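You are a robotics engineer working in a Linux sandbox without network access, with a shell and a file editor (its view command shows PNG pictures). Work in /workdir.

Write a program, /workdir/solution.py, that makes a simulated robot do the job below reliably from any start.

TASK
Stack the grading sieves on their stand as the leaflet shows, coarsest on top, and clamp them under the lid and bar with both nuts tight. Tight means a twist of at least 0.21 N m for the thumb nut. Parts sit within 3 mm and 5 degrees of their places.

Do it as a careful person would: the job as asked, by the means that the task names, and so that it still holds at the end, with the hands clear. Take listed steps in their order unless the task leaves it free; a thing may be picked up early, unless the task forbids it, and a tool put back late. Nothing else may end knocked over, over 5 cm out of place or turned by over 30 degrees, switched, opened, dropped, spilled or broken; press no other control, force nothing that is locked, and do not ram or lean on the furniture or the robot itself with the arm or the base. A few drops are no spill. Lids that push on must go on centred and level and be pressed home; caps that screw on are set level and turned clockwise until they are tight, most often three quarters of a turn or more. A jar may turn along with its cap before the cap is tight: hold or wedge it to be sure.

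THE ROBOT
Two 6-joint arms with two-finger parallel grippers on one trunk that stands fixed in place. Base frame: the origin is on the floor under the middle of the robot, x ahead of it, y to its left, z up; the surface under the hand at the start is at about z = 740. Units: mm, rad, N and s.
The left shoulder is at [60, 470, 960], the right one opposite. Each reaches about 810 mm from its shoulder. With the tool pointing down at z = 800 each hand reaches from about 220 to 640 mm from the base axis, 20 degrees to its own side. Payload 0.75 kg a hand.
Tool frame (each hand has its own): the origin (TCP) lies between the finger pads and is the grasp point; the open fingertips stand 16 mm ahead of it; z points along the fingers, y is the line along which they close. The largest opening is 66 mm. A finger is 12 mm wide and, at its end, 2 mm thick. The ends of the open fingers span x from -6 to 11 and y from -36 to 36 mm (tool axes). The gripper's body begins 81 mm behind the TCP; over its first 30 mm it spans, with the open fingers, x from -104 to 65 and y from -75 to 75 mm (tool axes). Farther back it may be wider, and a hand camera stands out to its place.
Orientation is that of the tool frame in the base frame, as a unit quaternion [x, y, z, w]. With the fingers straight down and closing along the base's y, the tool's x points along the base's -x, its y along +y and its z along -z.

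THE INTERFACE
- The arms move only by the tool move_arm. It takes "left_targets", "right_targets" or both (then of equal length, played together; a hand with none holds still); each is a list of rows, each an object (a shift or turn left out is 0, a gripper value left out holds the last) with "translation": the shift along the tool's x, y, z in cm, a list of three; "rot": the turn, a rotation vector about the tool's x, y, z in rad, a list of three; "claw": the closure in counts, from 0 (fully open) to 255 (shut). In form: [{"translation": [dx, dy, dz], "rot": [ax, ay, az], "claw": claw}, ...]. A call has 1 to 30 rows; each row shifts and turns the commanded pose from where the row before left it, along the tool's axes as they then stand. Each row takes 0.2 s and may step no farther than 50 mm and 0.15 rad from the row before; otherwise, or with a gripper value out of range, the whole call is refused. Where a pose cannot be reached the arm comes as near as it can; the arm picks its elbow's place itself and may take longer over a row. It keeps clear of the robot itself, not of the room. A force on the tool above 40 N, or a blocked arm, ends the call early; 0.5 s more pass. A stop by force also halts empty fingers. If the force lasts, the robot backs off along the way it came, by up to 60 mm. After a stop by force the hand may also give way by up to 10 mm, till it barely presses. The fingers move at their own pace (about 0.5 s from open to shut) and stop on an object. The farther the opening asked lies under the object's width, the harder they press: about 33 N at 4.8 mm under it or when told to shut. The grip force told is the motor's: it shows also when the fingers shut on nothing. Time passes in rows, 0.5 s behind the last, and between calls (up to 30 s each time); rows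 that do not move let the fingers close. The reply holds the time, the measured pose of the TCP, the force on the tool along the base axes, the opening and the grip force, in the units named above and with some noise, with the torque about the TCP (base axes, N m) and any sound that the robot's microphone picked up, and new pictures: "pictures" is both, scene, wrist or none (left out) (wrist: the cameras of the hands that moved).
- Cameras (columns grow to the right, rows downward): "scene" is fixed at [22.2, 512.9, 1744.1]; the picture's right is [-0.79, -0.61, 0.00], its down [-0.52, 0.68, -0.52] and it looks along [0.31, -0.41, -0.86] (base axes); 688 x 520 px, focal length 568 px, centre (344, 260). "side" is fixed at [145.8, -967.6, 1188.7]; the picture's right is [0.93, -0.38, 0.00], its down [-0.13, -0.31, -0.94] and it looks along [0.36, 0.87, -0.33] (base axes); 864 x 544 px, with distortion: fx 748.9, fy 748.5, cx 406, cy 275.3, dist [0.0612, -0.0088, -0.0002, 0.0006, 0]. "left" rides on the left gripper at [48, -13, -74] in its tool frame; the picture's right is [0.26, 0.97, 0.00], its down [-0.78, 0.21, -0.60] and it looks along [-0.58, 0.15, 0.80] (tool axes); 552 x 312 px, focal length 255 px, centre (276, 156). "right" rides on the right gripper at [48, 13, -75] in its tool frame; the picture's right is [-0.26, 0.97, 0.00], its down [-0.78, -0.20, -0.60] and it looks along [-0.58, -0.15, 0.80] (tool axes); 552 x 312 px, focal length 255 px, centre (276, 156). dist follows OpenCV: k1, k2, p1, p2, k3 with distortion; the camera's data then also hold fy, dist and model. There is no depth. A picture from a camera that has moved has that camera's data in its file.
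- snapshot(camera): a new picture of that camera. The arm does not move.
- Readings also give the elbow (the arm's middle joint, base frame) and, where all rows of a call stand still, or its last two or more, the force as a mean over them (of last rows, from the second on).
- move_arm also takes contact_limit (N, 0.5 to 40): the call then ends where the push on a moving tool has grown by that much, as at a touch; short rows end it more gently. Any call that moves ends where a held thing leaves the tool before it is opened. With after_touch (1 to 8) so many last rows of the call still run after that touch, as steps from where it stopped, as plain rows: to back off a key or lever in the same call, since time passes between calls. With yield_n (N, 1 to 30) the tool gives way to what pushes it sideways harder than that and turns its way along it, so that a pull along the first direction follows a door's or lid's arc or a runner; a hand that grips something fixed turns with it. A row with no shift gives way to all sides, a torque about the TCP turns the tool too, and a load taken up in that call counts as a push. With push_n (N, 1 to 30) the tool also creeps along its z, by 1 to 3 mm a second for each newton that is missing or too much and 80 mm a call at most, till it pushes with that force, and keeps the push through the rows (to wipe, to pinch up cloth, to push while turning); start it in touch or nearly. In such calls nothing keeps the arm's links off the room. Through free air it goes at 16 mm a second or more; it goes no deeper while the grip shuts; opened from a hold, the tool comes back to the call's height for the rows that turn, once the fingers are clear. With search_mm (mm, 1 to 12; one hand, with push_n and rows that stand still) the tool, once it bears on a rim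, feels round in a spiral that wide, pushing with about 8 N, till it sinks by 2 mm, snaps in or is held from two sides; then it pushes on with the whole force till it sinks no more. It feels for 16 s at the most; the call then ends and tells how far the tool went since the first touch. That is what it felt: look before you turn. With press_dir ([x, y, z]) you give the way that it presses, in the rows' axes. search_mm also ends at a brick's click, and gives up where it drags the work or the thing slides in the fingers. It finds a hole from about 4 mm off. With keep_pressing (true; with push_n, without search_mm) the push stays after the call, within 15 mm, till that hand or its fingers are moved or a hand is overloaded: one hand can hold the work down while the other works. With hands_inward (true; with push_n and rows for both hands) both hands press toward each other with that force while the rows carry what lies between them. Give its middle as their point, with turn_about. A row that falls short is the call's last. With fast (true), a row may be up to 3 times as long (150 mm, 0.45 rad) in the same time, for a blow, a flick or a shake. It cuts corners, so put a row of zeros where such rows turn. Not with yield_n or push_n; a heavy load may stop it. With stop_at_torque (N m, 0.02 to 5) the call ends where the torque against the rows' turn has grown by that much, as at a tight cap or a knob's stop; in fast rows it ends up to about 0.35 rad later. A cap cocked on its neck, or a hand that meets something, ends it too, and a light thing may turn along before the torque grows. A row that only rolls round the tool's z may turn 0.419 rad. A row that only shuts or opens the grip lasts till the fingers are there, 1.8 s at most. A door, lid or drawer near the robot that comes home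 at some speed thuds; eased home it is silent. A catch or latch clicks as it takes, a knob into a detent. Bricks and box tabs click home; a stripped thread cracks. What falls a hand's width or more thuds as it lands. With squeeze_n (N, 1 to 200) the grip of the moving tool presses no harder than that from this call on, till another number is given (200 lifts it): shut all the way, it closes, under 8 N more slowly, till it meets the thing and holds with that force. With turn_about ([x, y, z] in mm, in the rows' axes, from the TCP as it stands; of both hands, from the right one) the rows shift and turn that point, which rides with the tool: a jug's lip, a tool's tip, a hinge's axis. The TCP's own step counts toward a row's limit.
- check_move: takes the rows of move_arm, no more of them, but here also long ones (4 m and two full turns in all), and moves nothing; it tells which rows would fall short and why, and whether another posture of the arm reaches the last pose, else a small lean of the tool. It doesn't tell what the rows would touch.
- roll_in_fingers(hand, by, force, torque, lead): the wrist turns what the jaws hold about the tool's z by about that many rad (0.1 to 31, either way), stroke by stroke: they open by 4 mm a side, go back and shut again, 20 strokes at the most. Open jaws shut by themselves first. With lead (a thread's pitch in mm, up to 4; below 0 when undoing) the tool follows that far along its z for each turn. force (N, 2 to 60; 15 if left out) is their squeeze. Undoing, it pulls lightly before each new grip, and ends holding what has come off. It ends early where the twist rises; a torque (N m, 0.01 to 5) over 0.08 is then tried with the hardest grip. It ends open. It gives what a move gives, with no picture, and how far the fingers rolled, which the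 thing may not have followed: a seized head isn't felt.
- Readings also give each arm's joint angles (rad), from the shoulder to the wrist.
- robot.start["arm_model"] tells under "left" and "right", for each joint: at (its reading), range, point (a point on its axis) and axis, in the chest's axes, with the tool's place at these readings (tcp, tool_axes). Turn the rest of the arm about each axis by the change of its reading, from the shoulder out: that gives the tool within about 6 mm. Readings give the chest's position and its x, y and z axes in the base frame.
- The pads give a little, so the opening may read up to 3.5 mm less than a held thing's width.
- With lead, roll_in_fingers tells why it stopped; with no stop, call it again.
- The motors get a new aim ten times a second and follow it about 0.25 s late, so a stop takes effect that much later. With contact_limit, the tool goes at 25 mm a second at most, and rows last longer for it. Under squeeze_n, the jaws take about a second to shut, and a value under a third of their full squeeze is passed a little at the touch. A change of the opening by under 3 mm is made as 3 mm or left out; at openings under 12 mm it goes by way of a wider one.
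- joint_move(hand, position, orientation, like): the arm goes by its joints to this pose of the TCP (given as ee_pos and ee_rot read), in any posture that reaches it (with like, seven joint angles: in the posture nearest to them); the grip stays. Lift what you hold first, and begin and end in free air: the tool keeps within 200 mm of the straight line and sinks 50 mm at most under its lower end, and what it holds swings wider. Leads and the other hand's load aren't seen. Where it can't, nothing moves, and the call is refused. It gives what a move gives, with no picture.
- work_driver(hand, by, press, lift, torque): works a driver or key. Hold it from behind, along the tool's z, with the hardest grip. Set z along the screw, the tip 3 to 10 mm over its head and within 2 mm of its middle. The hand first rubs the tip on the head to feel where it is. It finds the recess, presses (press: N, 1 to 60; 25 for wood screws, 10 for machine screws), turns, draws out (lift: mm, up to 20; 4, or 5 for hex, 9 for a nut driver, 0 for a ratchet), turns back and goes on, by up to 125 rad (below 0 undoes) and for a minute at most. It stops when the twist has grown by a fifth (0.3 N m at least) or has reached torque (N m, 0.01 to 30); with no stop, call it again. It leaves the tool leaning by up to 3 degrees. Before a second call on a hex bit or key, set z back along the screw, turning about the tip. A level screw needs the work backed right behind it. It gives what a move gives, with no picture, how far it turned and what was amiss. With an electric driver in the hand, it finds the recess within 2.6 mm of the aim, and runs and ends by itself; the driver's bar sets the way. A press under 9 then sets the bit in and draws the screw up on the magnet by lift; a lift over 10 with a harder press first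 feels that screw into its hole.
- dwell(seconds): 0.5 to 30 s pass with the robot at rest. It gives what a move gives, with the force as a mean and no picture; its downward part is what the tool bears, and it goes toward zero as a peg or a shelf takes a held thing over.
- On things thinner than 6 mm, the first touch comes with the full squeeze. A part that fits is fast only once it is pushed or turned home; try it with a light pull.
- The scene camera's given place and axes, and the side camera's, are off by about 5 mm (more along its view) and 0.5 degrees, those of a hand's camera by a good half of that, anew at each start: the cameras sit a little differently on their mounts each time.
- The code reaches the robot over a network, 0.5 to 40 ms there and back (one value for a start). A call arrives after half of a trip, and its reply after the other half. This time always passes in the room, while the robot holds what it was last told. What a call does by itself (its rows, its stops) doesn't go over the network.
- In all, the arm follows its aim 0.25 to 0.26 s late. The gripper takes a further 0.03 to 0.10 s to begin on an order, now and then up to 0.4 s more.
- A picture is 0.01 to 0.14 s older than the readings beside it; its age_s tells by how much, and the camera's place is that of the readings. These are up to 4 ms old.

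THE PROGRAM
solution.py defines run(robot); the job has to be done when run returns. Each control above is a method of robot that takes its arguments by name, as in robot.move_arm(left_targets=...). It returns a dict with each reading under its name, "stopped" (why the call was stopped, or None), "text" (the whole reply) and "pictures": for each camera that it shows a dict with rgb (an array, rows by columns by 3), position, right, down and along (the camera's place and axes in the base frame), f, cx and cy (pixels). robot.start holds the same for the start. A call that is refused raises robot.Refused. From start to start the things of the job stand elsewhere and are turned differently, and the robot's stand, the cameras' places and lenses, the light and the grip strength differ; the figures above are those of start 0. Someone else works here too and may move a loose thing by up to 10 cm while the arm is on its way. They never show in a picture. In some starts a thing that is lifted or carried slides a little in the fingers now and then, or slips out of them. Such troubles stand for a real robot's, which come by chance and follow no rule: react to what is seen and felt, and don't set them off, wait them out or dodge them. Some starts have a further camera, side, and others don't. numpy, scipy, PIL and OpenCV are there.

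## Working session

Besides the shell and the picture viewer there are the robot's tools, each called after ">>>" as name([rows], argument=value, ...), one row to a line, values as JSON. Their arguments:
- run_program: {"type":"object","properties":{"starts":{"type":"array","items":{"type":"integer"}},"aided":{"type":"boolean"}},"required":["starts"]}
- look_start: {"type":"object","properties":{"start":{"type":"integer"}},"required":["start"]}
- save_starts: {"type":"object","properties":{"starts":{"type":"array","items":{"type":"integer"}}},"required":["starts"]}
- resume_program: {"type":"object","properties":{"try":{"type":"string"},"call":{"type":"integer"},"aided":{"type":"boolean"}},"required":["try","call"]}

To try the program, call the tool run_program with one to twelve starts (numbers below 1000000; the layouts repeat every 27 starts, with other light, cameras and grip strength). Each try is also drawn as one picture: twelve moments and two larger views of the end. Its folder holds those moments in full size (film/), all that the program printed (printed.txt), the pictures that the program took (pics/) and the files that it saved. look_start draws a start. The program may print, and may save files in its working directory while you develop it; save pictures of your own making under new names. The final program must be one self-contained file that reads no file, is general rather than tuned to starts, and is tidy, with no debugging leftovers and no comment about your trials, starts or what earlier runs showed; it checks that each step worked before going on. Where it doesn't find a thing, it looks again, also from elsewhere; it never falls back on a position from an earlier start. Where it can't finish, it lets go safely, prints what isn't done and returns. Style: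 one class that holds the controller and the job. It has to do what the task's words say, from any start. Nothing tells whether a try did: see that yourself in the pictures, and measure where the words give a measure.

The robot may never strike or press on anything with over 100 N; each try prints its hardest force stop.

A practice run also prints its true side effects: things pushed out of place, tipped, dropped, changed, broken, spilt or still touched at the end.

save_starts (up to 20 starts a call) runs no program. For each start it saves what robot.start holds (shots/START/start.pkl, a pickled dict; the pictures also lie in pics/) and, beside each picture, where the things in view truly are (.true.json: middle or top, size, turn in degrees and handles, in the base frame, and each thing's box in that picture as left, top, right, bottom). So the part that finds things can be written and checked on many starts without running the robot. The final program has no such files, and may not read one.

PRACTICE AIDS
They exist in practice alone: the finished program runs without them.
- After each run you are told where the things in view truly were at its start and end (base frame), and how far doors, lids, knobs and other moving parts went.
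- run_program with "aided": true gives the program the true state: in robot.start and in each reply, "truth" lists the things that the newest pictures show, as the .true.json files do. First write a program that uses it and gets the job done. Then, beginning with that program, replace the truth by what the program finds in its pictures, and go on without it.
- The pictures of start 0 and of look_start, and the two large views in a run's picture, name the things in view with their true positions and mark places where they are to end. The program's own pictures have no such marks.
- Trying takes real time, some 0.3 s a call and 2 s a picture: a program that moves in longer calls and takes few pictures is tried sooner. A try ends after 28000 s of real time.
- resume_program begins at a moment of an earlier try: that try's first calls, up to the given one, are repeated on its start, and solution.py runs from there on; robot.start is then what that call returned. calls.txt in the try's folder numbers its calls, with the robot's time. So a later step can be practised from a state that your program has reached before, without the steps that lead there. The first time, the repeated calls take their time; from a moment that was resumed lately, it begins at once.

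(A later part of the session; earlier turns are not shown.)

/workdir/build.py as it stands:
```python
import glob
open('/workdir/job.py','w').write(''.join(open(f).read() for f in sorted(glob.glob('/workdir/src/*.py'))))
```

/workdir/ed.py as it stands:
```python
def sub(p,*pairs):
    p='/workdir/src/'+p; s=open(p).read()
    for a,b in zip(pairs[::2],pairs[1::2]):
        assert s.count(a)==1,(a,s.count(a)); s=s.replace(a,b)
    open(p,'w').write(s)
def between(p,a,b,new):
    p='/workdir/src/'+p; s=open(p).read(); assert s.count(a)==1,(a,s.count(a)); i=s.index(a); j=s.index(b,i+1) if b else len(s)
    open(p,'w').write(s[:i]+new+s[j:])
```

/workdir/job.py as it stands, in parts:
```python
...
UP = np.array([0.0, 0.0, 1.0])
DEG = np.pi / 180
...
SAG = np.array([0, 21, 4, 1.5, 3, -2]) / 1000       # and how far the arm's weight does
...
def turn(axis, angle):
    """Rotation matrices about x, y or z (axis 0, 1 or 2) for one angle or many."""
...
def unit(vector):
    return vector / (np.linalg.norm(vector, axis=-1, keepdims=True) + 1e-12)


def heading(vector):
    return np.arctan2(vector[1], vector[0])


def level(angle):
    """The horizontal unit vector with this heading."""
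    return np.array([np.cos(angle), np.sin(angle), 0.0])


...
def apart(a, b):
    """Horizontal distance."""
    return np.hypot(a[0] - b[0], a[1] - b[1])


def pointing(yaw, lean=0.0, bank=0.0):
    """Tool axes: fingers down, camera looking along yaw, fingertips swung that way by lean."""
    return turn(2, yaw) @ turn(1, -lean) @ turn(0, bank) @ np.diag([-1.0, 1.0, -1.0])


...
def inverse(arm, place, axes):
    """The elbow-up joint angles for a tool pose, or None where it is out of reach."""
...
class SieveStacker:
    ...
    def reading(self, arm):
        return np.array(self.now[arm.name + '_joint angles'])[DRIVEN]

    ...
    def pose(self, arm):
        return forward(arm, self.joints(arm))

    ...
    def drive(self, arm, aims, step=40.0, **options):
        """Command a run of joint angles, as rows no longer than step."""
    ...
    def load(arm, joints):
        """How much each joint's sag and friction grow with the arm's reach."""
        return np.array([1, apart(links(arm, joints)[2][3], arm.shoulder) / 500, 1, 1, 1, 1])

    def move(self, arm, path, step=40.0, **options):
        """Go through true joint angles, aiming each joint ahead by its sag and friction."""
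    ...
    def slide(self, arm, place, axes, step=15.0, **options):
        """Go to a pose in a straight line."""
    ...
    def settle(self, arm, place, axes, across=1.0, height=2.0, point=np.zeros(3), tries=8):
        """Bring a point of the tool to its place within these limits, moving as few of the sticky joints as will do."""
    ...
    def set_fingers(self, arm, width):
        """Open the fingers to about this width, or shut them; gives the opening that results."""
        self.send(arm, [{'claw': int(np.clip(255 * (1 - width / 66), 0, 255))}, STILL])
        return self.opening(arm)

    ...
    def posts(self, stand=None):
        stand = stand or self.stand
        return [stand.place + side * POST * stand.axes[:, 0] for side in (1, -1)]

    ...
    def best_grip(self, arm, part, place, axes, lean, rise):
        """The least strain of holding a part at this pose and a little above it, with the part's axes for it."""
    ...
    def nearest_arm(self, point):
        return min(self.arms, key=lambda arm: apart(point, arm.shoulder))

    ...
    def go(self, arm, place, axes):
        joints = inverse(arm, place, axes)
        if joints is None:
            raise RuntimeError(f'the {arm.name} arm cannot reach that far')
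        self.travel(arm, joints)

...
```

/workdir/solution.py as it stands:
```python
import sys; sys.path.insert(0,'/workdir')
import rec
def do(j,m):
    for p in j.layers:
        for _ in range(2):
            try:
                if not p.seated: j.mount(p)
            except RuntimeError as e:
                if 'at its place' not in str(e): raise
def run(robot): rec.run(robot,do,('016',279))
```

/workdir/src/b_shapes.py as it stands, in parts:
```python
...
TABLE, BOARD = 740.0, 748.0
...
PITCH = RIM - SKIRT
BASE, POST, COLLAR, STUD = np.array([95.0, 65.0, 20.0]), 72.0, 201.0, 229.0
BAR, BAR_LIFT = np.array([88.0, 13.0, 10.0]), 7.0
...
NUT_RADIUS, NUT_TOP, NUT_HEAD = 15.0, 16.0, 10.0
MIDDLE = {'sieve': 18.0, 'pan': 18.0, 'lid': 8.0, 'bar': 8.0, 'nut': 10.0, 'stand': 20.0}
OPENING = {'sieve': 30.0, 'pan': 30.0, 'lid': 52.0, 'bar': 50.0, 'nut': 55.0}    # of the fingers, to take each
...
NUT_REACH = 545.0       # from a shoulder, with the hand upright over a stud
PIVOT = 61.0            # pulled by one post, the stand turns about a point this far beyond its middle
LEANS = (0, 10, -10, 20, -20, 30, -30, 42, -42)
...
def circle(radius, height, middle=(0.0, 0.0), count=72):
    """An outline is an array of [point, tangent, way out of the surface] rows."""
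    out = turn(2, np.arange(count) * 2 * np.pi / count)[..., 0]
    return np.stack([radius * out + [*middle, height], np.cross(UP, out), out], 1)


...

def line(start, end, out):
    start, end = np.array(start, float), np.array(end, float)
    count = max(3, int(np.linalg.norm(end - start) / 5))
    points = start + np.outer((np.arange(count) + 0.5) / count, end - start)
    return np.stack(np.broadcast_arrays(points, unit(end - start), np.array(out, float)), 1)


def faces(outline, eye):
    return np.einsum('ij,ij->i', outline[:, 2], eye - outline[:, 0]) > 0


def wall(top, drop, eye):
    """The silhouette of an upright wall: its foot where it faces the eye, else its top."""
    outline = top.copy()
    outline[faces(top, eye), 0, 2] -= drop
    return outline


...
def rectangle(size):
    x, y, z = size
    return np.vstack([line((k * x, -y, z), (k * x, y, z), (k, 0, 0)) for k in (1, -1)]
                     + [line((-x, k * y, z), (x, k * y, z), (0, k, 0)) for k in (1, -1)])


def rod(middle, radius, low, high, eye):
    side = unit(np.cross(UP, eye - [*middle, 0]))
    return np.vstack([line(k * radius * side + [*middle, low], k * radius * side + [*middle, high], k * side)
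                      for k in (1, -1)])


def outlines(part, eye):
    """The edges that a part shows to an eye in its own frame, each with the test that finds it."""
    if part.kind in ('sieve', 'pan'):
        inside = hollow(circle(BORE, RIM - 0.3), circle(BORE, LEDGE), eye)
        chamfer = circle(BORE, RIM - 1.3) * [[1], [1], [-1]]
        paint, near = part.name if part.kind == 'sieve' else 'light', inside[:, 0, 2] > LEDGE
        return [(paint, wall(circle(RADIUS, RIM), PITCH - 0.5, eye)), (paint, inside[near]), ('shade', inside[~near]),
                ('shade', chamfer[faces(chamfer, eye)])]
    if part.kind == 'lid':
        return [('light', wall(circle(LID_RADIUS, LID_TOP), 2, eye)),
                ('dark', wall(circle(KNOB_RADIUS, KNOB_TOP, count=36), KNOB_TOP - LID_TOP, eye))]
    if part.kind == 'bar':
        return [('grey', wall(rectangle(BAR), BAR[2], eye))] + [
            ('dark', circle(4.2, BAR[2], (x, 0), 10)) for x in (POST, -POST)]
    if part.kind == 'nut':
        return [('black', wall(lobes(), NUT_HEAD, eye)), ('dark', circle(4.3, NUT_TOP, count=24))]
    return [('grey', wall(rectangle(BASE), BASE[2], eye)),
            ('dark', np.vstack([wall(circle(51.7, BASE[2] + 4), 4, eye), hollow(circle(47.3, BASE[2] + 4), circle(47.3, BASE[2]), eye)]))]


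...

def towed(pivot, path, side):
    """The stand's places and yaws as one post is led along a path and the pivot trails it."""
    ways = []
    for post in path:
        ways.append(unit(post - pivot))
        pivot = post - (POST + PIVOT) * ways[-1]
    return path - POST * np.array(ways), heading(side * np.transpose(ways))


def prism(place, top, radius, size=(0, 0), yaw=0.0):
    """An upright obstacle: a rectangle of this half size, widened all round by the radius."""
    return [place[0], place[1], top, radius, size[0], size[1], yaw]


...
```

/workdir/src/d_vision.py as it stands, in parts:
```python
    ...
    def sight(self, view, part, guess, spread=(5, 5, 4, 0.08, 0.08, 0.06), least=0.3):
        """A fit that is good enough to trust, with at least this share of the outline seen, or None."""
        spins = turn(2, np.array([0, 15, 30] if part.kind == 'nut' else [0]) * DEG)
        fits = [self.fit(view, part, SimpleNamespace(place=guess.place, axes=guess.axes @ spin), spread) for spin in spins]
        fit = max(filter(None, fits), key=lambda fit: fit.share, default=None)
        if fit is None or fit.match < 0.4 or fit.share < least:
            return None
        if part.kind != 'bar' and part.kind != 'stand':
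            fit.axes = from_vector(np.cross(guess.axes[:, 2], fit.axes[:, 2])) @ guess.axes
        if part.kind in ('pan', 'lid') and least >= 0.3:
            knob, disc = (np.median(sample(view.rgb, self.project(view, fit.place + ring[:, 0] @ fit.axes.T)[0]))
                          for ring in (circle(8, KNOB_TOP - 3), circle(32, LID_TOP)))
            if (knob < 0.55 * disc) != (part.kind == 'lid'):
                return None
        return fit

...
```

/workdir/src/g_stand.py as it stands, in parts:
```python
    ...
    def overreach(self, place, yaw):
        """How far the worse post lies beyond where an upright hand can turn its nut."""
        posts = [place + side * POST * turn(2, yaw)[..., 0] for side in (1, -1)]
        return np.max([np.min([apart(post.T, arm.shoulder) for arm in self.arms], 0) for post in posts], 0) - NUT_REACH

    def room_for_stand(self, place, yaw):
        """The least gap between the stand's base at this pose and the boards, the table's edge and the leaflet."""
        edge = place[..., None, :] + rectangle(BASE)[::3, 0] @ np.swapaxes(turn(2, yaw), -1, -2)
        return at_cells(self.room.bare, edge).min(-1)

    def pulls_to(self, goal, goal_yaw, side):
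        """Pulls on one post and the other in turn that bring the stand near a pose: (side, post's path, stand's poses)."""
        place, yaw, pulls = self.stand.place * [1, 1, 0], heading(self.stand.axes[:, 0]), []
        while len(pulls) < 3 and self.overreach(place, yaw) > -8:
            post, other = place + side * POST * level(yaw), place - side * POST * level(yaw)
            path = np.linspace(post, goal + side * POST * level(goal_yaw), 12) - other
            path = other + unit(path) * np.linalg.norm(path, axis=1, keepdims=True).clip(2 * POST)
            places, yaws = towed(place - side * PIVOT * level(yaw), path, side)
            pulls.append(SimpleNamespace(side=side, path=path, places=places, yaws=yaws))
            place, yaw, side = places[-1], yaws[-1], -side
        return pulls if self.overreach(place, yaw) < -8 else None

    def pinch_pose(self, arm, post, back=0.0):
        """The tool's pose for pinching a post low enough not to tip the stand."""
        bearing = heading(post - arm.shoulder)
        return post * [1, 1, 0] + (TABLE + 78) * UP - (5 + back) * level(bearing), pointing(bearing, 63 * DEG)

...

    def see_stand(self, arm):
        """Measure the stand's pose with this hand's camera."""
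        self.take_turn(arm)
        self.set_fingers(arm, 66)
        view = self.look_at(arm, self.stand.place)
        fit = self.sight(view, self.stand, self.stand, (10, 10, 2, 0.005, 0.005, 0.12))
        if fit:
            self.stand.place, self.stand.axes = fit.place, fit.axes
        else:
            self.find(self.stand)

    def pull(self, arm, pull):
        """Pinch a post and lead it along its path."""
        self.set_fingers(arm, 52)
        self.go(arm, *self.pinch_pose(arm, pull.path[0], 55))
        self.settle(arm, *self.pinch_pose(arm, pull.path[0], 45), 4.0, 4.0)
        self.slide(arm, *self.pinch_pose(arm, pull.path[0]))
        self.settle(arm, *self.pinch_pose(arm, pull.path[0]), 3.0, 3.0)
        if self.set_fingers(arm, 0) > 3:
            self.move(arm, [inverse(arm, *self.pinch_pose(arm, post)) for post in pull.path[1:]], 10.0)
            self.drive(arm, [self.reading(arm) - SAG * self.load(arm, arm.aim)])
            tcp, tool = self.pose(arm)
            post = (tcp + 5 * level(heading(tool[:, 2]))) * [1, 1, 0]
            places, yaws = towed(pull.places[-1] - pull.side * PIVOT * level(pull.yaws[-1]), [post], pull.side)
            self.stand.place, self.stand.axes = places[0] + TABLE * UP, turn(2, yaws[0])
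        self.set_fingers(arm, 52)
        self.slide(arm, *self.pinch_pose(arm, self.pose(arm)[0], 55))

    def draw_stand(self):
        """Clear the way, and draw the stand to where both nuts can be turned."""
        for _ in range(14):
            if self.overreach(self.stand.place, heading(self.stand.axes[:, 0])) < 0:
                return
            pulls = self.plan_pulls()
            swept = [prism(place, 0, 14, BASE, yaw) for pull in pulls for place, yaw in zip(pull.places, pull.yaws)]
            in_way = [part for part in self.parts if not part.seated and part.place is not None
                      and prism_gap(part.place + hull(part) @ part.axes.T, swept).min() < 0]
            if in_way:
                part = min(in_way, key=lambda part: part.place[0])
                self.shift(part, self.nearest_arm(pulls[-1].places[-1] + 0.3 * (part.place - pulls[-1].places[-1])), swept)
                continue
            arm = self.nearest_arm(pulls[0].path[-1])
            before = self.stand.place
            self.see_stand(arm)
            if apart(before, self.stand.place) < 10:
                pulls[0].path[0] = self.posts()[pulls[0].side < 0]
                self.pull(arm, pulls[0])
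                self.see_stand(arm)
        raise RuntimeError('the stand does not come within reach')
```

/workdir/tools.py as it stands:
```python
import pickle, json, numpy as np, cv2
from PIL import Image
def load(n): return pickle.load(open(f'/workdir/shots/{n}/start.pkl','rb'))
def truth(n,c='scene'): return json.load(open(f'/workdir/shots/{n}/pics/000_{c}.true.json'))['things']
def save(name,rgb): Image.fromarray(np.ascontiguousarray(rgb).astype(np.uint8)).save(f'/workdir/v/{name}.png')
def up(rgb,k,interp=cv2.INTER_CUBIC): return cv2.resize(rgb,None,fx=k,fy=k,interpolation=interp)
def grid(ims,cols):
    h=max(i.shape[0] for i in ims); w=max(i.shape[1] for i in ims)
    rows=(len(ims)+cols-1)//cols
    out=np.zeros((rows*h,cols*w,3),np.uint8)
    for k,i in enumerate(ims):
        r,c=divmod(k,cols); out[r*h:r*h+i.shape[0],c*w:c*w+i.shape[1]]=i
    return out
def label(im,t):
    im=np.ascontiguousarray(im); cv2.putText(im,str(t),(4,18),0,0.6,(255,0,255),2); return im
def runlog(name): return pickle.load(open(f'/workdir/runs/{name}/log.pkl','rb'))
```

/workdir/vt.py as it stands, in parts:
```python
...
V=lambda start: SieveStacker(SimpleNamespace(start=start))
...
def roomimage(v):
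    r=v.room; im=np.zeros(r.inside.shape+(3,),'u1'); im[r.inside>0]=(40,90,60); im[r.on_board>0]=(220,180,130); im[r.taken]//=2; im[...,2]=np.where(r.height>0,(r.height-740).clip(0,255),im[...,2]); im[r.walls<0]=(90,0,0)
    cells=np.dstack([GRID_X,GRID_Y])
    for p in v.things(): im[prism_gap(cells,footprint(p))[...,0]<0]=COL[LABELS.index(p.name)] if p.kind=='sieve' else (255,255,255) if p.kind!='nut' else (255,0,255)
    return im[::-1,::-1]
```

View /workdir/v/a.png

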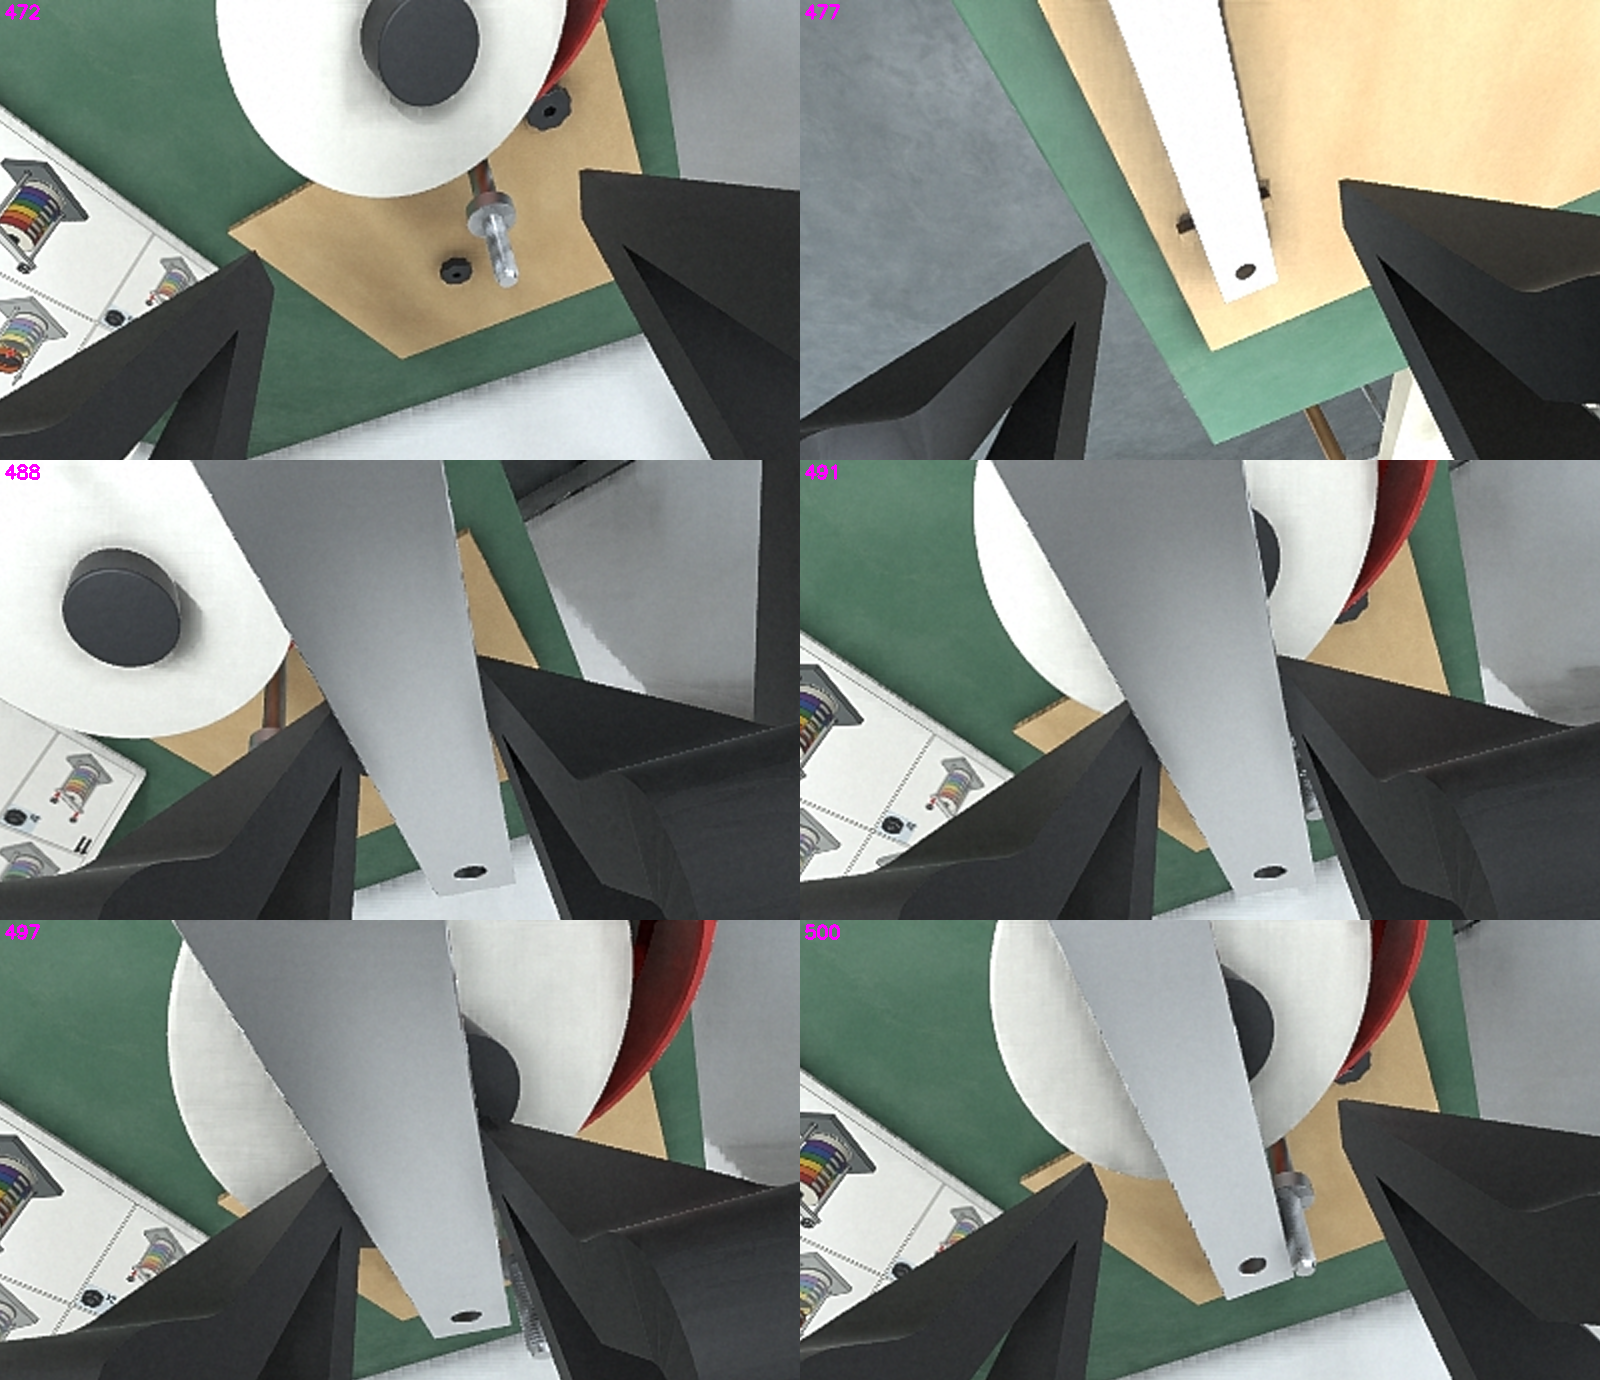

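```bash
cd /workdir; cat > /tmp/g.py <<'E'
import sys; sys.path.insert(0,'/workdir')
from tools import *
import cv2, numpy as np, glob
from PIL import Image
ld=lambda f:np.array(Image.open(f).convert('RGB'))
ims=[label(up(ld(f'/workdir/runs/017_start0/pics/{n}_right.png')[y:y+90,x:x+70],7).copy(),str(n)) for n,x,y in ((472,285,65),(500,290,105))]
save('a',grid(ims,2))
for r in ('012','013'): print(sorted(x.split('/')[-1] for x in glob.glob(f'/workdir/runs/{r}_start0/pics/*.png')))
E
python /tmp/g.py; tail -30 runs/013_start0/printed.txt | cut -c1-200
```

```text
['000_left.png', '000_right.png', '000_scene.png', '000_side.png', '002_side.png']
['000_left.png', '000_right.png', '000_scene.png', '000_side.png', '002_side.png', '004_side.png', '007_side.png', '009_side.png']
grip 3 r [ 330.3 -519.8 1000.5] t 4.3 F [1.8, -0.2, 2.3] [0.07, 0.24, 0.03] w 0.0 25.4  
grip 7 r [ 329.7 -519.6  999.1] t 8.8 F [2.4, -0.6, 0.4] [-0.05, -0.12, -0.04] w 66.0 0.0  
```

View /workdir/v/a.png

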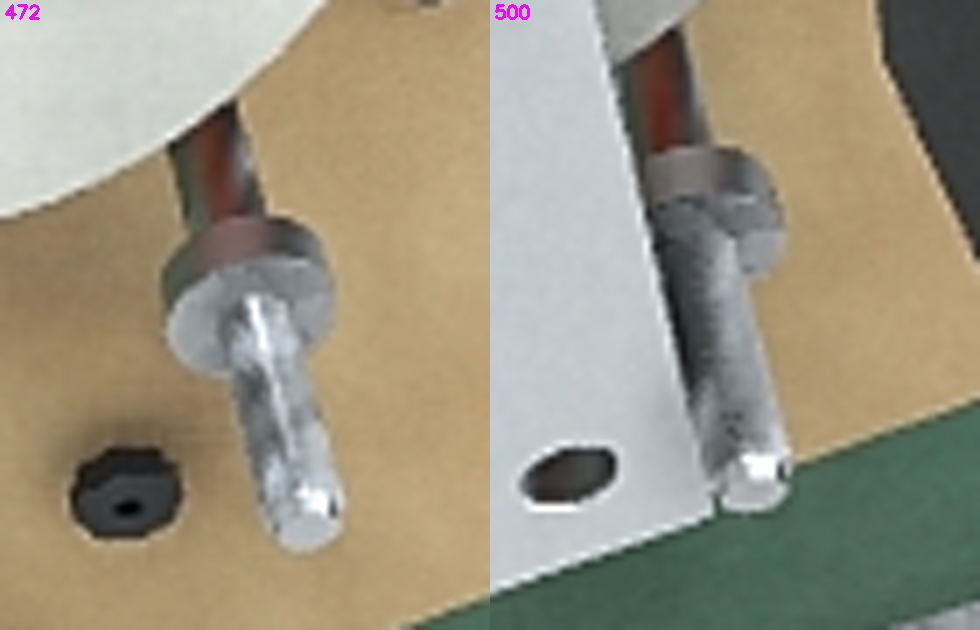

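```bash
cd /workdir; cat > /tmp/e.py <<'E'
import sys; sys.path.insert(0,'/workdir')
from ed import *
sub('b_shapes.py',"'nut': 10.0, 'stand': 20.0}","'nut': 10.0, 'stand': 20.0, 'studs': 215.0}",
"""    return [('grey', wall(rectangle(BASE), BASE[2], eye)),""",
"""    if part.kind == 'studs':
        return [('grey', stud((x, 0), eye)) for x in (POST, -POST)]
    return [('grey', wall(rectangle(BASE), BASE[2], eye)),""",
"""def line(start, end, out):
    start, end = np.array(start, float), np.array(end, float)
    count = max(3, int(np.linalg.norm(end - start) / 5))""",
"""def line(start, end, out, spacing=5):
    start, end = np.array(start, float), np.array(end, float)
    count = max(3, int(np.linalg.norm(end - start) / spacing))""")
between('b_shapes.py','def rod(','def outlines(','''def stud(middle, eye):
    """The silhouette of a stud and the collar under it."""
    side = unit(np.cross(UP, eye - [*middle, 0]))
    tip, collar = circle(STUD_RADIUS - 0.5, STUD, middle, 12), circle(8, COLLAR, middle, 28)
    flanks = [line(k * STUD_RADIUS * side + [*middle, COLLAR + 7], k * STUD_RADIUS * side + [*middle, STUD - 1], k * side, 2)
              for k in (1, -1)]
    return np.vstack(flanks + [tip[~faces(tip, eye)], wall(collar[abs(collar[:, 2] @ side) > 0.55], 5, eye)])


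''')
sub('b_shapes.py',"BASE, POST, COLLAR, STUD = np.array([95.0, 65.0, 20.0]), 72.0, 201.0, 229.0","BASE, POST, COLLAR, STUD, STUD_RADIUS = np.array([95.0, 65.0, 20.0]), 72.0, 201.0, 229.0, 3.4")
between('b_shapes.py','def towed(','def prism(','''def towed(pivot, path, side):
    """The stand's places and yaws as one post is led along a path (or along many) and the pivot trails it."""
    ways = []
    for post in path:
        ways.append(unit(post - pivot))
        pivot = post - (POST + PIVOT) * ways[-1]
    ways = np.array(ways)
    return path - POST * ways, np.arctan2(side * ways[..., 1], side * ways[..., 0])


''')
sub('d_vision.py',"if part.kind != 'bar' and part.kind != 'stand':","if part.kind not in ('bar', 'stand', 'studs'):")
between('g_stand.py','    def pulls_to(','    def see_stand(','''    def pinch_pose(self, arm, post, skew, back=0.0):
        """The tool's pose for pinching a post low enough not to tip the stand."""
        bearing = heading(post - arm.shoulder) + skew
        return post * [1, 1, 0] + (TABLE + 78) * UP - (5 + back) * level(bearing), pointing(bearing, 63 * DEG)

    def pulls_after(self, last, least):
        """Every straight pull on either post that can follow another and keeps the base on the bare table."""
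        for side in (1, -1):
            out = side * level(last.yaws[-1])
            ways = turn(2, np.arange(-105, 106, 15) * DEG) @ out
            paths = last.places[-1] + POST * out + np.arange(0, 241, 12)[:, None, None] * ways
            places, yaws = towed(last.places[-1] - PIVOT * out, paths, side)
            free = np.logical_and.accumulate(self.room_for_stand(places, yaws) > least)
            beyond = (self.overreach(places, yaws) + 18).clip(0)
            reaches = np.array([apart(places.T, arm.shoulder).T for arm in self.arms])
            flaws = (2 * (reaches - 590)).clip(0, 60).sum(0) + 3 * (reaches.min(0) - 590).clip(0)
            for step, way in np.argwhere(free):
                if step > 1:
                    effort = last.effort + 100 + 12 * step
                    yield SimpleNamespace(
                        side=side, path=paths[:step + 1, way], places=places[:step + 1, way], yaws=yaws[:step + 1, way],
                        before=last, effort=effort, done=beyond[step, way] == 0,
                        cost=effort + flaws[step, way] + 3 * beyond[step, way] + 100 * (beyond[step, way] > 0))

    def choose_pinch(self, pull):
        """Settle which arm makes a pull and from which side it comes; False if none can."""
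        rated = []
        for arm in self.arms:
            for skew in np.array([0, 25, -25]) * DEG:
                strain = abs(skew)
                for step, back in ((0, 55), (0, 0), (len(pull.path) // 2, 0), (-1, 0), (-1, 55)):
                    other = prism(2 * pull.places[step] - pull.path[step], TABLE + STUD, 20)
                    if np.isfinite(strain):
                        strain += self.strain(arm, *self.pinch_pose(arm, pull.path[step], skew, back), [other], 52)
                rated.append((strain, arm, skew))
        strain, pull.arm, pull.skew = min(rated, key=lambda rating: rating[0])
        return strain < 12

    def plan_pulls(self):
        """The fewest and shortest pulls that bring both posts within reach."""
        place, yaw = self.stand.place * [1, 1, 0], heading(self.stand.axes[:, 0])
        least = min(self.room_for_stand(place, yaw) - 4, 8)
        beam, best = [SimpleNamespace(places=[place], yaws=[yaw], effort=0, before=None)], None
        for _ in range(4):
            pulls = sorted((pull for last in beam for pull in self.pulls_after(last, least)), key=lambda pull: pull.cost)
            beam, tried = [], set()
            for pull in pulls:
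                if len(beam) == 25 or best and pull.cost > best.cost:
                    break
                cell = (*pull.places[-1] // 20, pull.yaws[-1] // 0.25, pull.side, pull.done)
                if cell not in tried and self.choose_pinch(pull):
                    if pull.done:
                        best = pull
                    else:
                        beam.append(pull)
                tried.add(cell)
        if best is None:
            raise RuntimeError('there is no room to draw the stand nearer')
        pulls = [best]
        while pulls[0].before.before:
            pulls.insert(0, pulls[0].before)
        return pulls

''')
between('g_stand.py','    def pull(self','    def draw_stand(','''    def pull(self, pull):
        """Pinch a post and lead it along its path."""
        arm, post = pull.arm, self.posts()[pull.side < 0]
        self.set_fingers(arm, 52)
        self.go(arm, *self.pinch_pose(arm, post, pull.skew, 55))
        self.settle(arm, *self.pinch_pose(arm, post, pull.skew, 45), 4.0, 4.0)
        self.slide(arm, *self.pinch_pose(arm, post, pull.skew))
        self.settle(arm, *self.pinch_pose(arm, post, pull.skew), 3.0, 3.0)
        if self.set_fingers(arm, 0) > 3:
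            self.move(arm, [inverse(arm, *self.pinch_pose(arm, post, pull.skew)) for post in pull.path[2:]], 10.0)
            self.drive(arm, [self.reading(arm) - SAG * self.load(arm, arm.aim)])
            tcp, tool = self.pose(arm)
            post = (tcp + 5 * level(heading(tool[:, 2]))) * [1, 1, 0]
            places, yaws = towed(pull.places[-1] - pull.side * PIVOT * level(pull.yaws[-1]), [post], pull.side)
            self.stand.place, self.stand.axes = places[0] + TABLE * UP, turn(2, yaws[0])
        self.set_fingers(arm, 52)
        self.slide(arm, *self.pinch_pose(arm, self.pose(arm)[0], pull.skew, 55))

''')
sub('g_stand.py',"""            arm = self.nearest_arm(pulls[0].path[-1])
            before = self.stand.place
            self.see_stand(arm)
            if apart(before, self.stand.place) < 10:
                pulls[0].path[0] = self.posts()[pulls[0].side < 0]
                self.pull(arm, pulls[0])
                self.see_stand(arm)
""","""            before = self.stand.place
            self.see_stand(pulls[0].arm)
            if apart(before, self.stand.place) < 10:
                self.pull(pulls[0])
                self.see_stand(pulls[0].arm)
""","""        return np.max([np.min([apart(post.T, arm.shoulder) for arm in self.arms], 0) for post in posts], 0) - NUT_REACH""",
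"""        return np.max([np.min([apart(post.T, arm.shoulder).T for arm in self.arms], 0) for post in posts], 0) - NUT_REACH""")
E
python /tmp/e.py
cat > t12.py <<'E'
# offline: survey state -> stand plan and transfer plans
from vt import *
import pickle, os
ims=[]
for s in sys.argv[1:]:
    f=f'/workdir/v/state_{s}.pkl'
    v=V(tools.load(0)); v.__dict__.update(pickle.load(open(f,'rb')))
    t0=time.process_time(); im=roomimage(v).copy()
    px=lambda p:(int(im.shape[1]-1-(p[1]+800)/3),int(im.shape[0]-1-(p[0]-150)/3))
    try:
        P=v.plan_pulls()
        print(s[-2:],'stand',v.stand.place[:2],round(heading(v.stand.axes[:,0])/DEG),'->',P[-1].places[-1][:2],round(P[-1].yaws[-1]/DEG),[(p.arm.name[0],round(p.skew/DEG),round(apart(p.path[0],p.path[-1]))) for p in P],'reach',[round(apart(P[-1].places[-1],a.shoulder)) for a in v.arms],'cpu %.1f'%(time.process_time()-t0))
        for p in P:
            cv2.polylines(im,[np.int32([px(q) for q in p.path])],False,(255,0,0),1)
            cv2.polylines(im,[np.int32([px(q) for q in p.places[-1]+np.array([[1,1,0],[1,-1,0],[-1,-1,0],[-1,1,0]])*BASE@turn(2,p.yaws[-1]).T])],True,(0,255,255),1)
        v.stand.place=P[-1].places[-1]+TABLE*UP; v.stand.axes=turn(2,P[-1].yaws[-1]); out=[]
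        for p in v.parts: p.place=None
        for p,z in ((v.layers[0],760),(v.layers[6],892),(v.layers[7],916),(v.layers[8],941)):
            for a in v.arms:
                r=min(((v.best_grip(a,p,v.stand.place*[1,1,0]+z*UP,v.stand.axes,l*DEG,35)[0]+2*abs(l*DEG),l) for l in LEANS)); out.append('%s %s %.1f/%d'%(p.name,a.name[0],*r))
        print('     ',*out,sep=' | ')
    except RuntimeError as e: print(s,e)
    ims.append(label(im[60:,120:-120].copy(),s))
save('a',grid(ims,4))
E
python t12.py $(ls v | grep state_014 | sed 's/state_//; s/.pkl//')
```

```text
27 stand [566.3  33.4] 93 -> [397.7  12. ] 77 [('r', 0, 192), ('l', 0, 60), ('l', 0, 48)] reach [569, 589] cpu 0.4
      | pan l 0.8/0 | pan r 0.7/0 | red l 0.0/0 | red r 0.0/0 | lid l 0.3/10 | lid r 0.7/20 | bar l 0.7/20 | bar r 0.7/20
28 stand [555.   23.7] 101 -> [384.3  31.1] 58 [('r', 0, 228), ('l', 0, 84)] reach [546, 597] cpu 0.2
      | pan l 0.8/0 | pan r 1.2/0 | red l 0.0/0 | red r 0.5/10 | lid l 0.3/0 | lid r 0.7/20 | bar l 0.4/-10 | bar r 0.7/20
29 stand [514.   14.5] 90 -> [395.8  13.7] 73 [('r', 0, 144), ('l', 0, 84)] reach [567, 589] cpu 0.2
      | pan l 0.8/0 | pan r 0.8/0 | red l 0.0/0 | red r 0.1/0 | lid l 0.3/10 | lid r 0.7/20 | bar l 0.7/20 | bar r 0.7/20
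30 stand [443.1 -26.4] 12 -> [370.7  30.7] 56 [('l', 0, 60), ('l', 0, 120)] reach [538, 589] cpu 0.2
      | pan l 0.8/0 | pan r 1.0/0 | red l 0.0/0 | red r 0.4/10 | lid l 0.1/0 | lid r 0.7/20 | bar l 0.2/0 | bar r 0.7/20
31 stand [483.6  33.1] 173 -> [393.1  75.8] -140 [('l', 0, 84), ('l', 0, 96)] reach [516, 639] cpu 0.3
      | pan l 0.7/0 | pan r 2.3/-42 | red l 0.0/0 | red r 1.9/20 | lid l 0.0/0 | lid r 1.4/30 | bar l 0.0/0 | bar r 1.1/30
32 stand [554.5  51.7] 1 -> [399.8   9.2] 81 [('l', 0, 144), ('l', 0, 72), ('l', 0, 48)] reach [573, 587] cpu 0.4
      | pan l 0.8/0 | pan r 0.8/0 | red l 0.0/0 | red r 0.0/0 | lid l 0.4/10 | lid r 0.7/20 | bar l 0.7/20 | bar r 0.7/20
33 stand [545.   44.2] 91 -> [374.7  24. ] 55 [('r', 0, 216), ('l', 0, 72)] reach [546, 586] cpu 0.2
      | pan l 0.7/0 | pan r 0.8/0 | red l 0.0/0 | red r 0.3/0 | lid l 0.3/0 | lid r 0.7/20 | bar l 0.4/-10 | bar r 0.7/20
34 stand [641.4 114.5] 83 -> [452.9 134. ] 52 [('l', 0, 240), ('l', 0, 48), ('l', 0, 48)] reach [517, 721] cpu 0.3
      | pan l 0.8/0 | pan r inf/-42 | red l 0.0/0 | red r 7.7/42 | lid l 0.0/0 | lid r inf/-42 | bar l 0.0/0 | bar r inf/-42
35 stand [511.2 -13.1] 88 -> [384.7  -5.3] 107 [('l', 0, 156), ('r', 0, 84)] reach [576, 567] cpu 0.2
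      | pan l 0.8/0 | pan r 0.8/0 | red l 0.0/0 | red r 0.0/0 | lid l 0.4/10 | lid r 0.3/10 | bar l 0.6/10 | bar r 0.7/20
36 stand [518.8 237.3] 68 -> [507. 217.] 65 [('l', 0, 24)] reach [514, 820] cpu 0.1
      | pan l 0.7/0 | pan r inf/-42 | red l 0.0/0 | red r inf/-42 | lid l 0.0/0 | lid r inf/-42 | bar l 0.0/0 | bar r inf/-42
37 stand [490.5  23.8] 47 -> [388.9  21. ] 74 [('r', 0, 84), ('l', 0, 96)] reach [557, 591] cpu 0.2
      | pan l 0.8/0 | pan r 0.7/0 | red l 0.0/0 | red r 0.1/0 | lid l 0.3/10 | lid r 0.7/20 | bar l 0.4/10 | bar r 0.7/20
39 stand [522.4 106.8] 164 -> [368.9 122.9] 174 [('l', 0, 156)] reach [465, 668] cpu 0.1
      | pan l 0.8/0 | pan r 3.2/42 | red l 0.0/0 | red r 1.5/42 | lid l 0.0/0 | lid r 1.5/42 | bar l 0.0/0 | bar r inf/-42
```

```bash
cd /workdir; cat runs/011_start9/solution.py | head -70; tail -25 runs/011_start9/printed.txt | cut -c1-220; tail -22 runs/010_start9/printed.txt | cut -c1-200
```

```text
import sys; sys.path.insert(0,'/workdir')
from dev import *
def run(robot):
    d=Dev3(robot); L='left'; d.off[L]=np.radians([-0.62,-0.23,0.56,1.99,-0.94,2.4])
    P=np.array([543.1,305.5,740]); print([k for k in robot.start])
    def roll(a,step=.4,still=0,**k):
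        da=(a-d.qc[L][5])*SG[L]; n=int(np.ceil(abs(da)/step))
        r=robot.move_arm(left_targets=[{'rot':[0,0,da/n]}]*n+[{'rot':[0,0,0]}]*still,**k); d.r=r; d.log.append(dict(r=r,h=L,tag='roll'))
        d.cmd[L]=pose(r,L) if r['stopped'] else (d.cmd[L][0],d.cmd[L][1]@Rz(da)); d.qc[L]=ik(L,*d.cmd[L]); return r
    for tq in [.35,.5,.8,1.5]:
        d.grip(L,20); roll(1.); R=d.true(L)[1]; yaw=np.degrees(np.arctan2(-R[1,0],-R[0,0])); T=d.tr('nut',P); d.pgo(L,[*T[0]['centre'][:2],970],down(yaw),tol=1,ztol=1.5,it=4); d.grip(L,255)
        r=roll(-.4,step=.05,stop_at_torque=tq); print(tq,d.q(L)[5].round(2),d.true(L)[0].round(1),r['left_ft_force'],r['left_moment'],r['left_width'],r['text'].split('chest axes')[1][60:])
        d.tr('nut',P); d.tr('stand')
    d.snap('left'); d.save()
   TRUE [([516.0, 239.0, 854.0], 0, 69.0)]
grip 11 l [542.5 304.9 970.6] t 179.4 F [4.9, -1.1, 1.1] [0.06, 0.15, -0.03] w 61.2 0.0  
   TRUE [([542.0, 306.0, 959.0], 0, -140.0)]
 it3 18 l [541.5 307.9 968.6] t 183.8 err [-0.5  1.9 -1.4] [ 0.2  0.2 -0. ] F [4.0, -1.3, -4.6] [-0.13, -0.2, -0.02] w 61.2 0.1  
grip 19 l [541.6 307.9 969.1] t 185.5 F [9.9, -3.3, 1.2] [-0.01, 0.17, 0.05] w 30.1 25.4  
0.5 -0.14 [538.7 308.5 971.5] [-0.8, 0.6, -1.5] [0.12, 0.19, 0.03] 0.0 , 1.0]]
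stopped in row 25 (left hand): the held thing left the tool; the commanded pose is now the measured one
   TRUE [([558.0, 303.0, 962.0], 3, -145.0)]
   TRUE [([524.0, 239.0, 858.0], 3, 67.0)]
grip 23 l [538.2 309.1 971.7] t 195.1 F [-1.0, -0.2, 0.1] [0.0, 0.22, 0.06] w 61.0 0.1  
   TRUE [([547.0, 310.0, 959.0], 0, -147.0)]
 it1 27 l [547.2 309.  970.9] t 197.7 err [ 0.2 -1.   0.9] [ 0.1 -0.7 -0.1] F [-8.5, 2.6, -1.3] [-0.05, 0.23, 0.02] w 61.0 0.0  
grip 28 l [548.1 308.8 970.4] t 199.4 F [1.6, -1.6, 4.7] [0.2, 0.38, 0.05] w 30.8 26.1  
0.8 -0.21 [547.8 307.6 972.3] [3.5, -0.7, 3.7] [-0.05, -0.21, 0.0] 0.0 
stopped in row 25 (left hand): the held thing left the tool; the commanded pose is now the measured one
   TRUE [([567.0, 301.0, 963.0], 5, -149.0)]
   TRUE [([527.0, 240.0, 859.0], 5, 65.0)]
grip 32 l [547.6 308.1 972.3] t 208.5 F [-2.1, 0.9, 0.0] [0.03, 0.22, 0.03] w 60.9 0.1  
   TRUE [([548.0, 310.0, 959.0], 0, -149.0)]
 it1 36 l [548.  309.7 970.3] t 211.6 err [-0.  -0.3  0.3] [ 0.1 -0.2 -0.3] F [-8.6, 3.3, -1.2] [-0.07, -0.14, 0.03] w 60.9 0.0  
grip 37 l [548.7 308.4 970. ] t 213.1 F [1.5, -0.2, 2.5] [0.02, 0.33, 0.02] w 30.8 26.3  
1.5 -0.25 [544.8 311.  971.1] [3.6, -1.3, 3.9] [-0.08, -0.25, -0.02] 0.0 
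stopped in row 26 (left hand): the held thing left the tool; the commanded pose is now the measured one
   TRUE [([564.0, 304.0, 962.0], 4, -151.0)]
   TRUE [([525.0, 243.0, 858.0], 4, 64.0)]
right_width: 66.0
right_grip_force: 0.1
right_joint angles: [0.897, 0.232, 0.0, 1.553, 0.049, 0.836, -0.082]
right_elbow: [139.1, -371.1, 1238.0]
left joints allow a turn about the tool's z of: [0.698, -5.236]
chest position: [0.2, 0.1, 959.9]
chest axes: [[1.0, 0.0, -0.0001], [0.0, 1.0, -0.0001], [0.0001, 0.0001, 1.0]]
stopped in row 6 (left hand): the torque grew by the amount asked; the commanded pose is now the measured one
1 -2.3 [-0.08, 0.22, 0.0] 29.2  
2 -2.31 [0.09, -0.24, 0.08] 29.2  
3 -2.323 [-0.06, 0.24, 0.11] 29.1  
4 -2.348 [0.09, 0.13, 0.06] 28.7  
5 -2.375 [0.18, 0.11, 0.07] 28.6  
6 -2.383 [-0.11, -0.18, 0.09] 28.4  
7 -2.406 [-0.06, -0.16, 0.12] 28.2  
8 -2.418 [-0.06, -0.07, 0.16] 28.1  
9 -2.434 [-0.07, 0.15, 0.21] 28.1  
10 -2.455 [-0.08, -0.02, 0.25] 27.9  
11 -2.469 [0.0, 0.19, 0.28] 27.9  
12 -2.484 [0.0, 0.19, 0.29] 27.9  
13 -2.508 [0.0, 0.2, 0.31] 27.7  
   TRUE [([541.0, 306.0, 959.0], 0, -139.0)]
```

```bash
cd /workdir; sed -n 1,40p runs/010_start9/solution.py | cut -c1-260; grep -E "^0.35|stopped" runs/011_start9/printed.txt | head -3 | cut -c1-200; grep -v -E "^(right|left|chest)" runs/010_start9/printed.txt | head -30 | cut -c1-200
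```

```text
import sys; sys.path.insert(0,'/workdir')
from dev import *
def run(robot):
    d=Dev3(robot); L='left'; d.off[L]=np.radians([-0.62,-0.23,0.56,1.99,-0.94,2.4])
    lg=pickle.load(open('/workdir/runs/008_start9/log.pkl','rb')); d.cmd[L]=lg[99]['cmd']; d.qc[L]=ik(L,*d.cmd[L])
    P=np.array([546.1,302.5,740])
    def roll(a,step=.4,still=0,**k):
        da=(a-d.qc[L][5])*SG[L]; n=int(np.ceil(abs(da)/step))
        r=robot.move_arm(left_targets=[{'rot':[0,0,da/n]}]*n+[{'rot':[0,0,0]}]*still,**k); d.r=r; d.log.append(dict(r=r,h=L,tag='roll'))
        d.cmd[L]=pose(r,L) if r['stopped'] else (d.cmd[L][0],d.cmd[L][1]@Rz(da)); d.qc[L]=ik(L,*d.cmd[L]); return r
    for k in range(9):
        d.grip(L,20); roll(2.8); d.grip(L,255)
        stop=False
        for a in [1.4,0,-1.4,-2.8]:
            r=roll(a,step=.2,stop_at_torque=0.25); print('  ',d.q(L)[5].round(2),d.true(L)[0].round(1),r['left_ft_force'],r['left_moment'],r['left_width'],r['stopped'] or '',r.get('sound',''))
            if r['stopped']: stop=True;break
        T=d.tr('nut',P)
        if stop: break
    print(r['text'])
    q0=d.qc[L][5]
    for k in range(1,14):
        r=roll(q0-.02*k,still=3); print(k,d.q(L)[5].round(3),r['left_moment'],r['left_width'],r['stopped'] or '',r.get('sound',''))
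    d.tr('nut',P); d.snap('left'); d.save()
['stopped', 'text', 't', 'left_ee_pos', 'left_ee_rot', 'left_ft_force', 'left_moment', 'left_width', 'left_grip_force', 'left_joint angles', 'left_elbow', 'right_ee_pos', 'right_ee_rot', 'right_ft_for
0.35 0.92 [542.5 304.9 970.7] [4.9, -1.2, 3.0] [0.12, 0.26, -0.14] 30.3 d in row 4 (left hand): the torque grew by the amount asked; the commanded pose is now the measured one
stopped in row 25 (left hand): the held thing left the tool; the commanded pose is now the measured one
grip 1 l [545.5 302.7 975.8] t 74.7 F [2.8, -1.2, 3.1] [-0.04, 0.21, -0.03] w 61.0 0.1  
grip 3 l [544.7 302.9 974.7] t 78.2 F [-9.5, 3.1, -0.3] [0.03, -0.31, 0.01] w 30.6 26.0  
   1.41 [547.1 304.1 974.7] [3.1, -0.2, 0.7] [0.01, 0.18, 0.07] 30.6  
   0.0 [546.7 301.7 974.9] [-1.8, 1.2, 0.0] [0.03, -0.19, 0.03] 30.4  
   -1.39 [546.  299.  973.9] [9.8, -5.0, 3.7] [0.02, 0.41, 0.04] 30.4  
   -2.8 [544.6 301.  973.3] [-0.2, -0.5, 3.3] [-0.07, -0.15, 0.06] 30.4  
   TRUE [([546.0, 303.0, 965.0], 0, -82.0)]
grip 9 l [544.8 302.  973.3] t 87.2 F [-1.0, 0.8, 1.8] [-0.06, 0.14, 0.02] w 60.4 0.0  
grip 11 l [544.8 302.7 971.3] t 92.0 F [7.7, -2.6, 5.1] [0.08, 0.23, 0.03] w 30.8 26.4  
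   1.41 [546.9 304.3 971.5] [1.8, 0.0, 0.1] [-0.03, 0.09, 0.1] 30.8  
   0.01 [546.3 301.8 971.8] [-4.3, 0.4, -1.0] [-0.26, 0.01, 0.05] 30.8  
   -1.39 [545.5 299.1 971. ] [8.0, -3.6, 1.7] [0.14, 0.32, 0.03] 30.8  
   -2.8 [544.2 301.  970.5] [-0.1, -0.3, -0.4] [0.05, 0.03, 0.03] 30.8  
   TRUE [([546.0, 303.0, 964.0], 0, -42.0)]
grip 17 l [544.7 303.  970.2] t 101.2 F [3.0, -0.1, 0.3] [0.07, 0.07, 0.01] w 60.9 0.0  
grip 19 l [544.7 302.7 969.9] t 106.0 F [2.0, -1.0, 0.5] [0.06, 0.02, 0.0] w 30.4 25.6  
   1.41 [546.9 304.2 970.3] [3.1, -1.1, 0.2] [0.1, 0.12, 0.08] 30.3  
   0.0 [547.1 302.5 969.6] [11.2, -3.2, 4.3] [-0.04, -0.1, 0.03] 30.3  
   -1.4 [544.8 301.2 969.3] [-3.7, 0.6, 0.5] [-0.03, -0.39, 0.0] 30.3  
   -2.79 [543.5 302.8 969.2] [0.3, -0.2, 3.0] [-0.05, -0.18, 0.05] 30.3  
   TRUE [([544.0, 304.0, 963.0], 0, 1.0)]
grip 25 l [544.2 303.  968.9] t 115.0 F [0.2, 0.0, -0.2] [-0.04, 0.2, 0.04] w 61.2 0.0  
grip 27 l [544.5 303.4 970. ] t 119.7 F [-11.3, 4.1, -0.8] [-0.06, -0.19, -0.09] w 30.6 25.9  
   1.41 [545.  303.7 969.8] [-7.0, 1.8, 0.1] [0.05, 0.04, 0.06] 30.6  
   0.0 [545.4 303.  969.6] [-9.1, 2.8, -1.5] [-0.08, -0.29, 0.09] 30.6  
   -1.39 [544.9 302.5 969.3] [-4.5, 1.5, -0.8] [-0.08, -0.17, 0.04] 30.6  
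   -2.79 [544.6 303.1 969.1] [7.6, -4.3, 4.0] [0.1, 0.25, 0.05] 30.6  
   TRUE [([544.0, 305.0, 962.0], 0, 41.0)]
grip 33 l [544.7 303.1 969.2] t 128.8 F [-0.1, -0.1, -1.1] [-0.04, -0.14, -0.02] w 60.5 0.0  
grip 35 l [545.4 302.8 969.2] t 133.6 F [7.1, -2.4, 2.4] [0.05, 0.07, -0.02] w 30.9 26.1  
```

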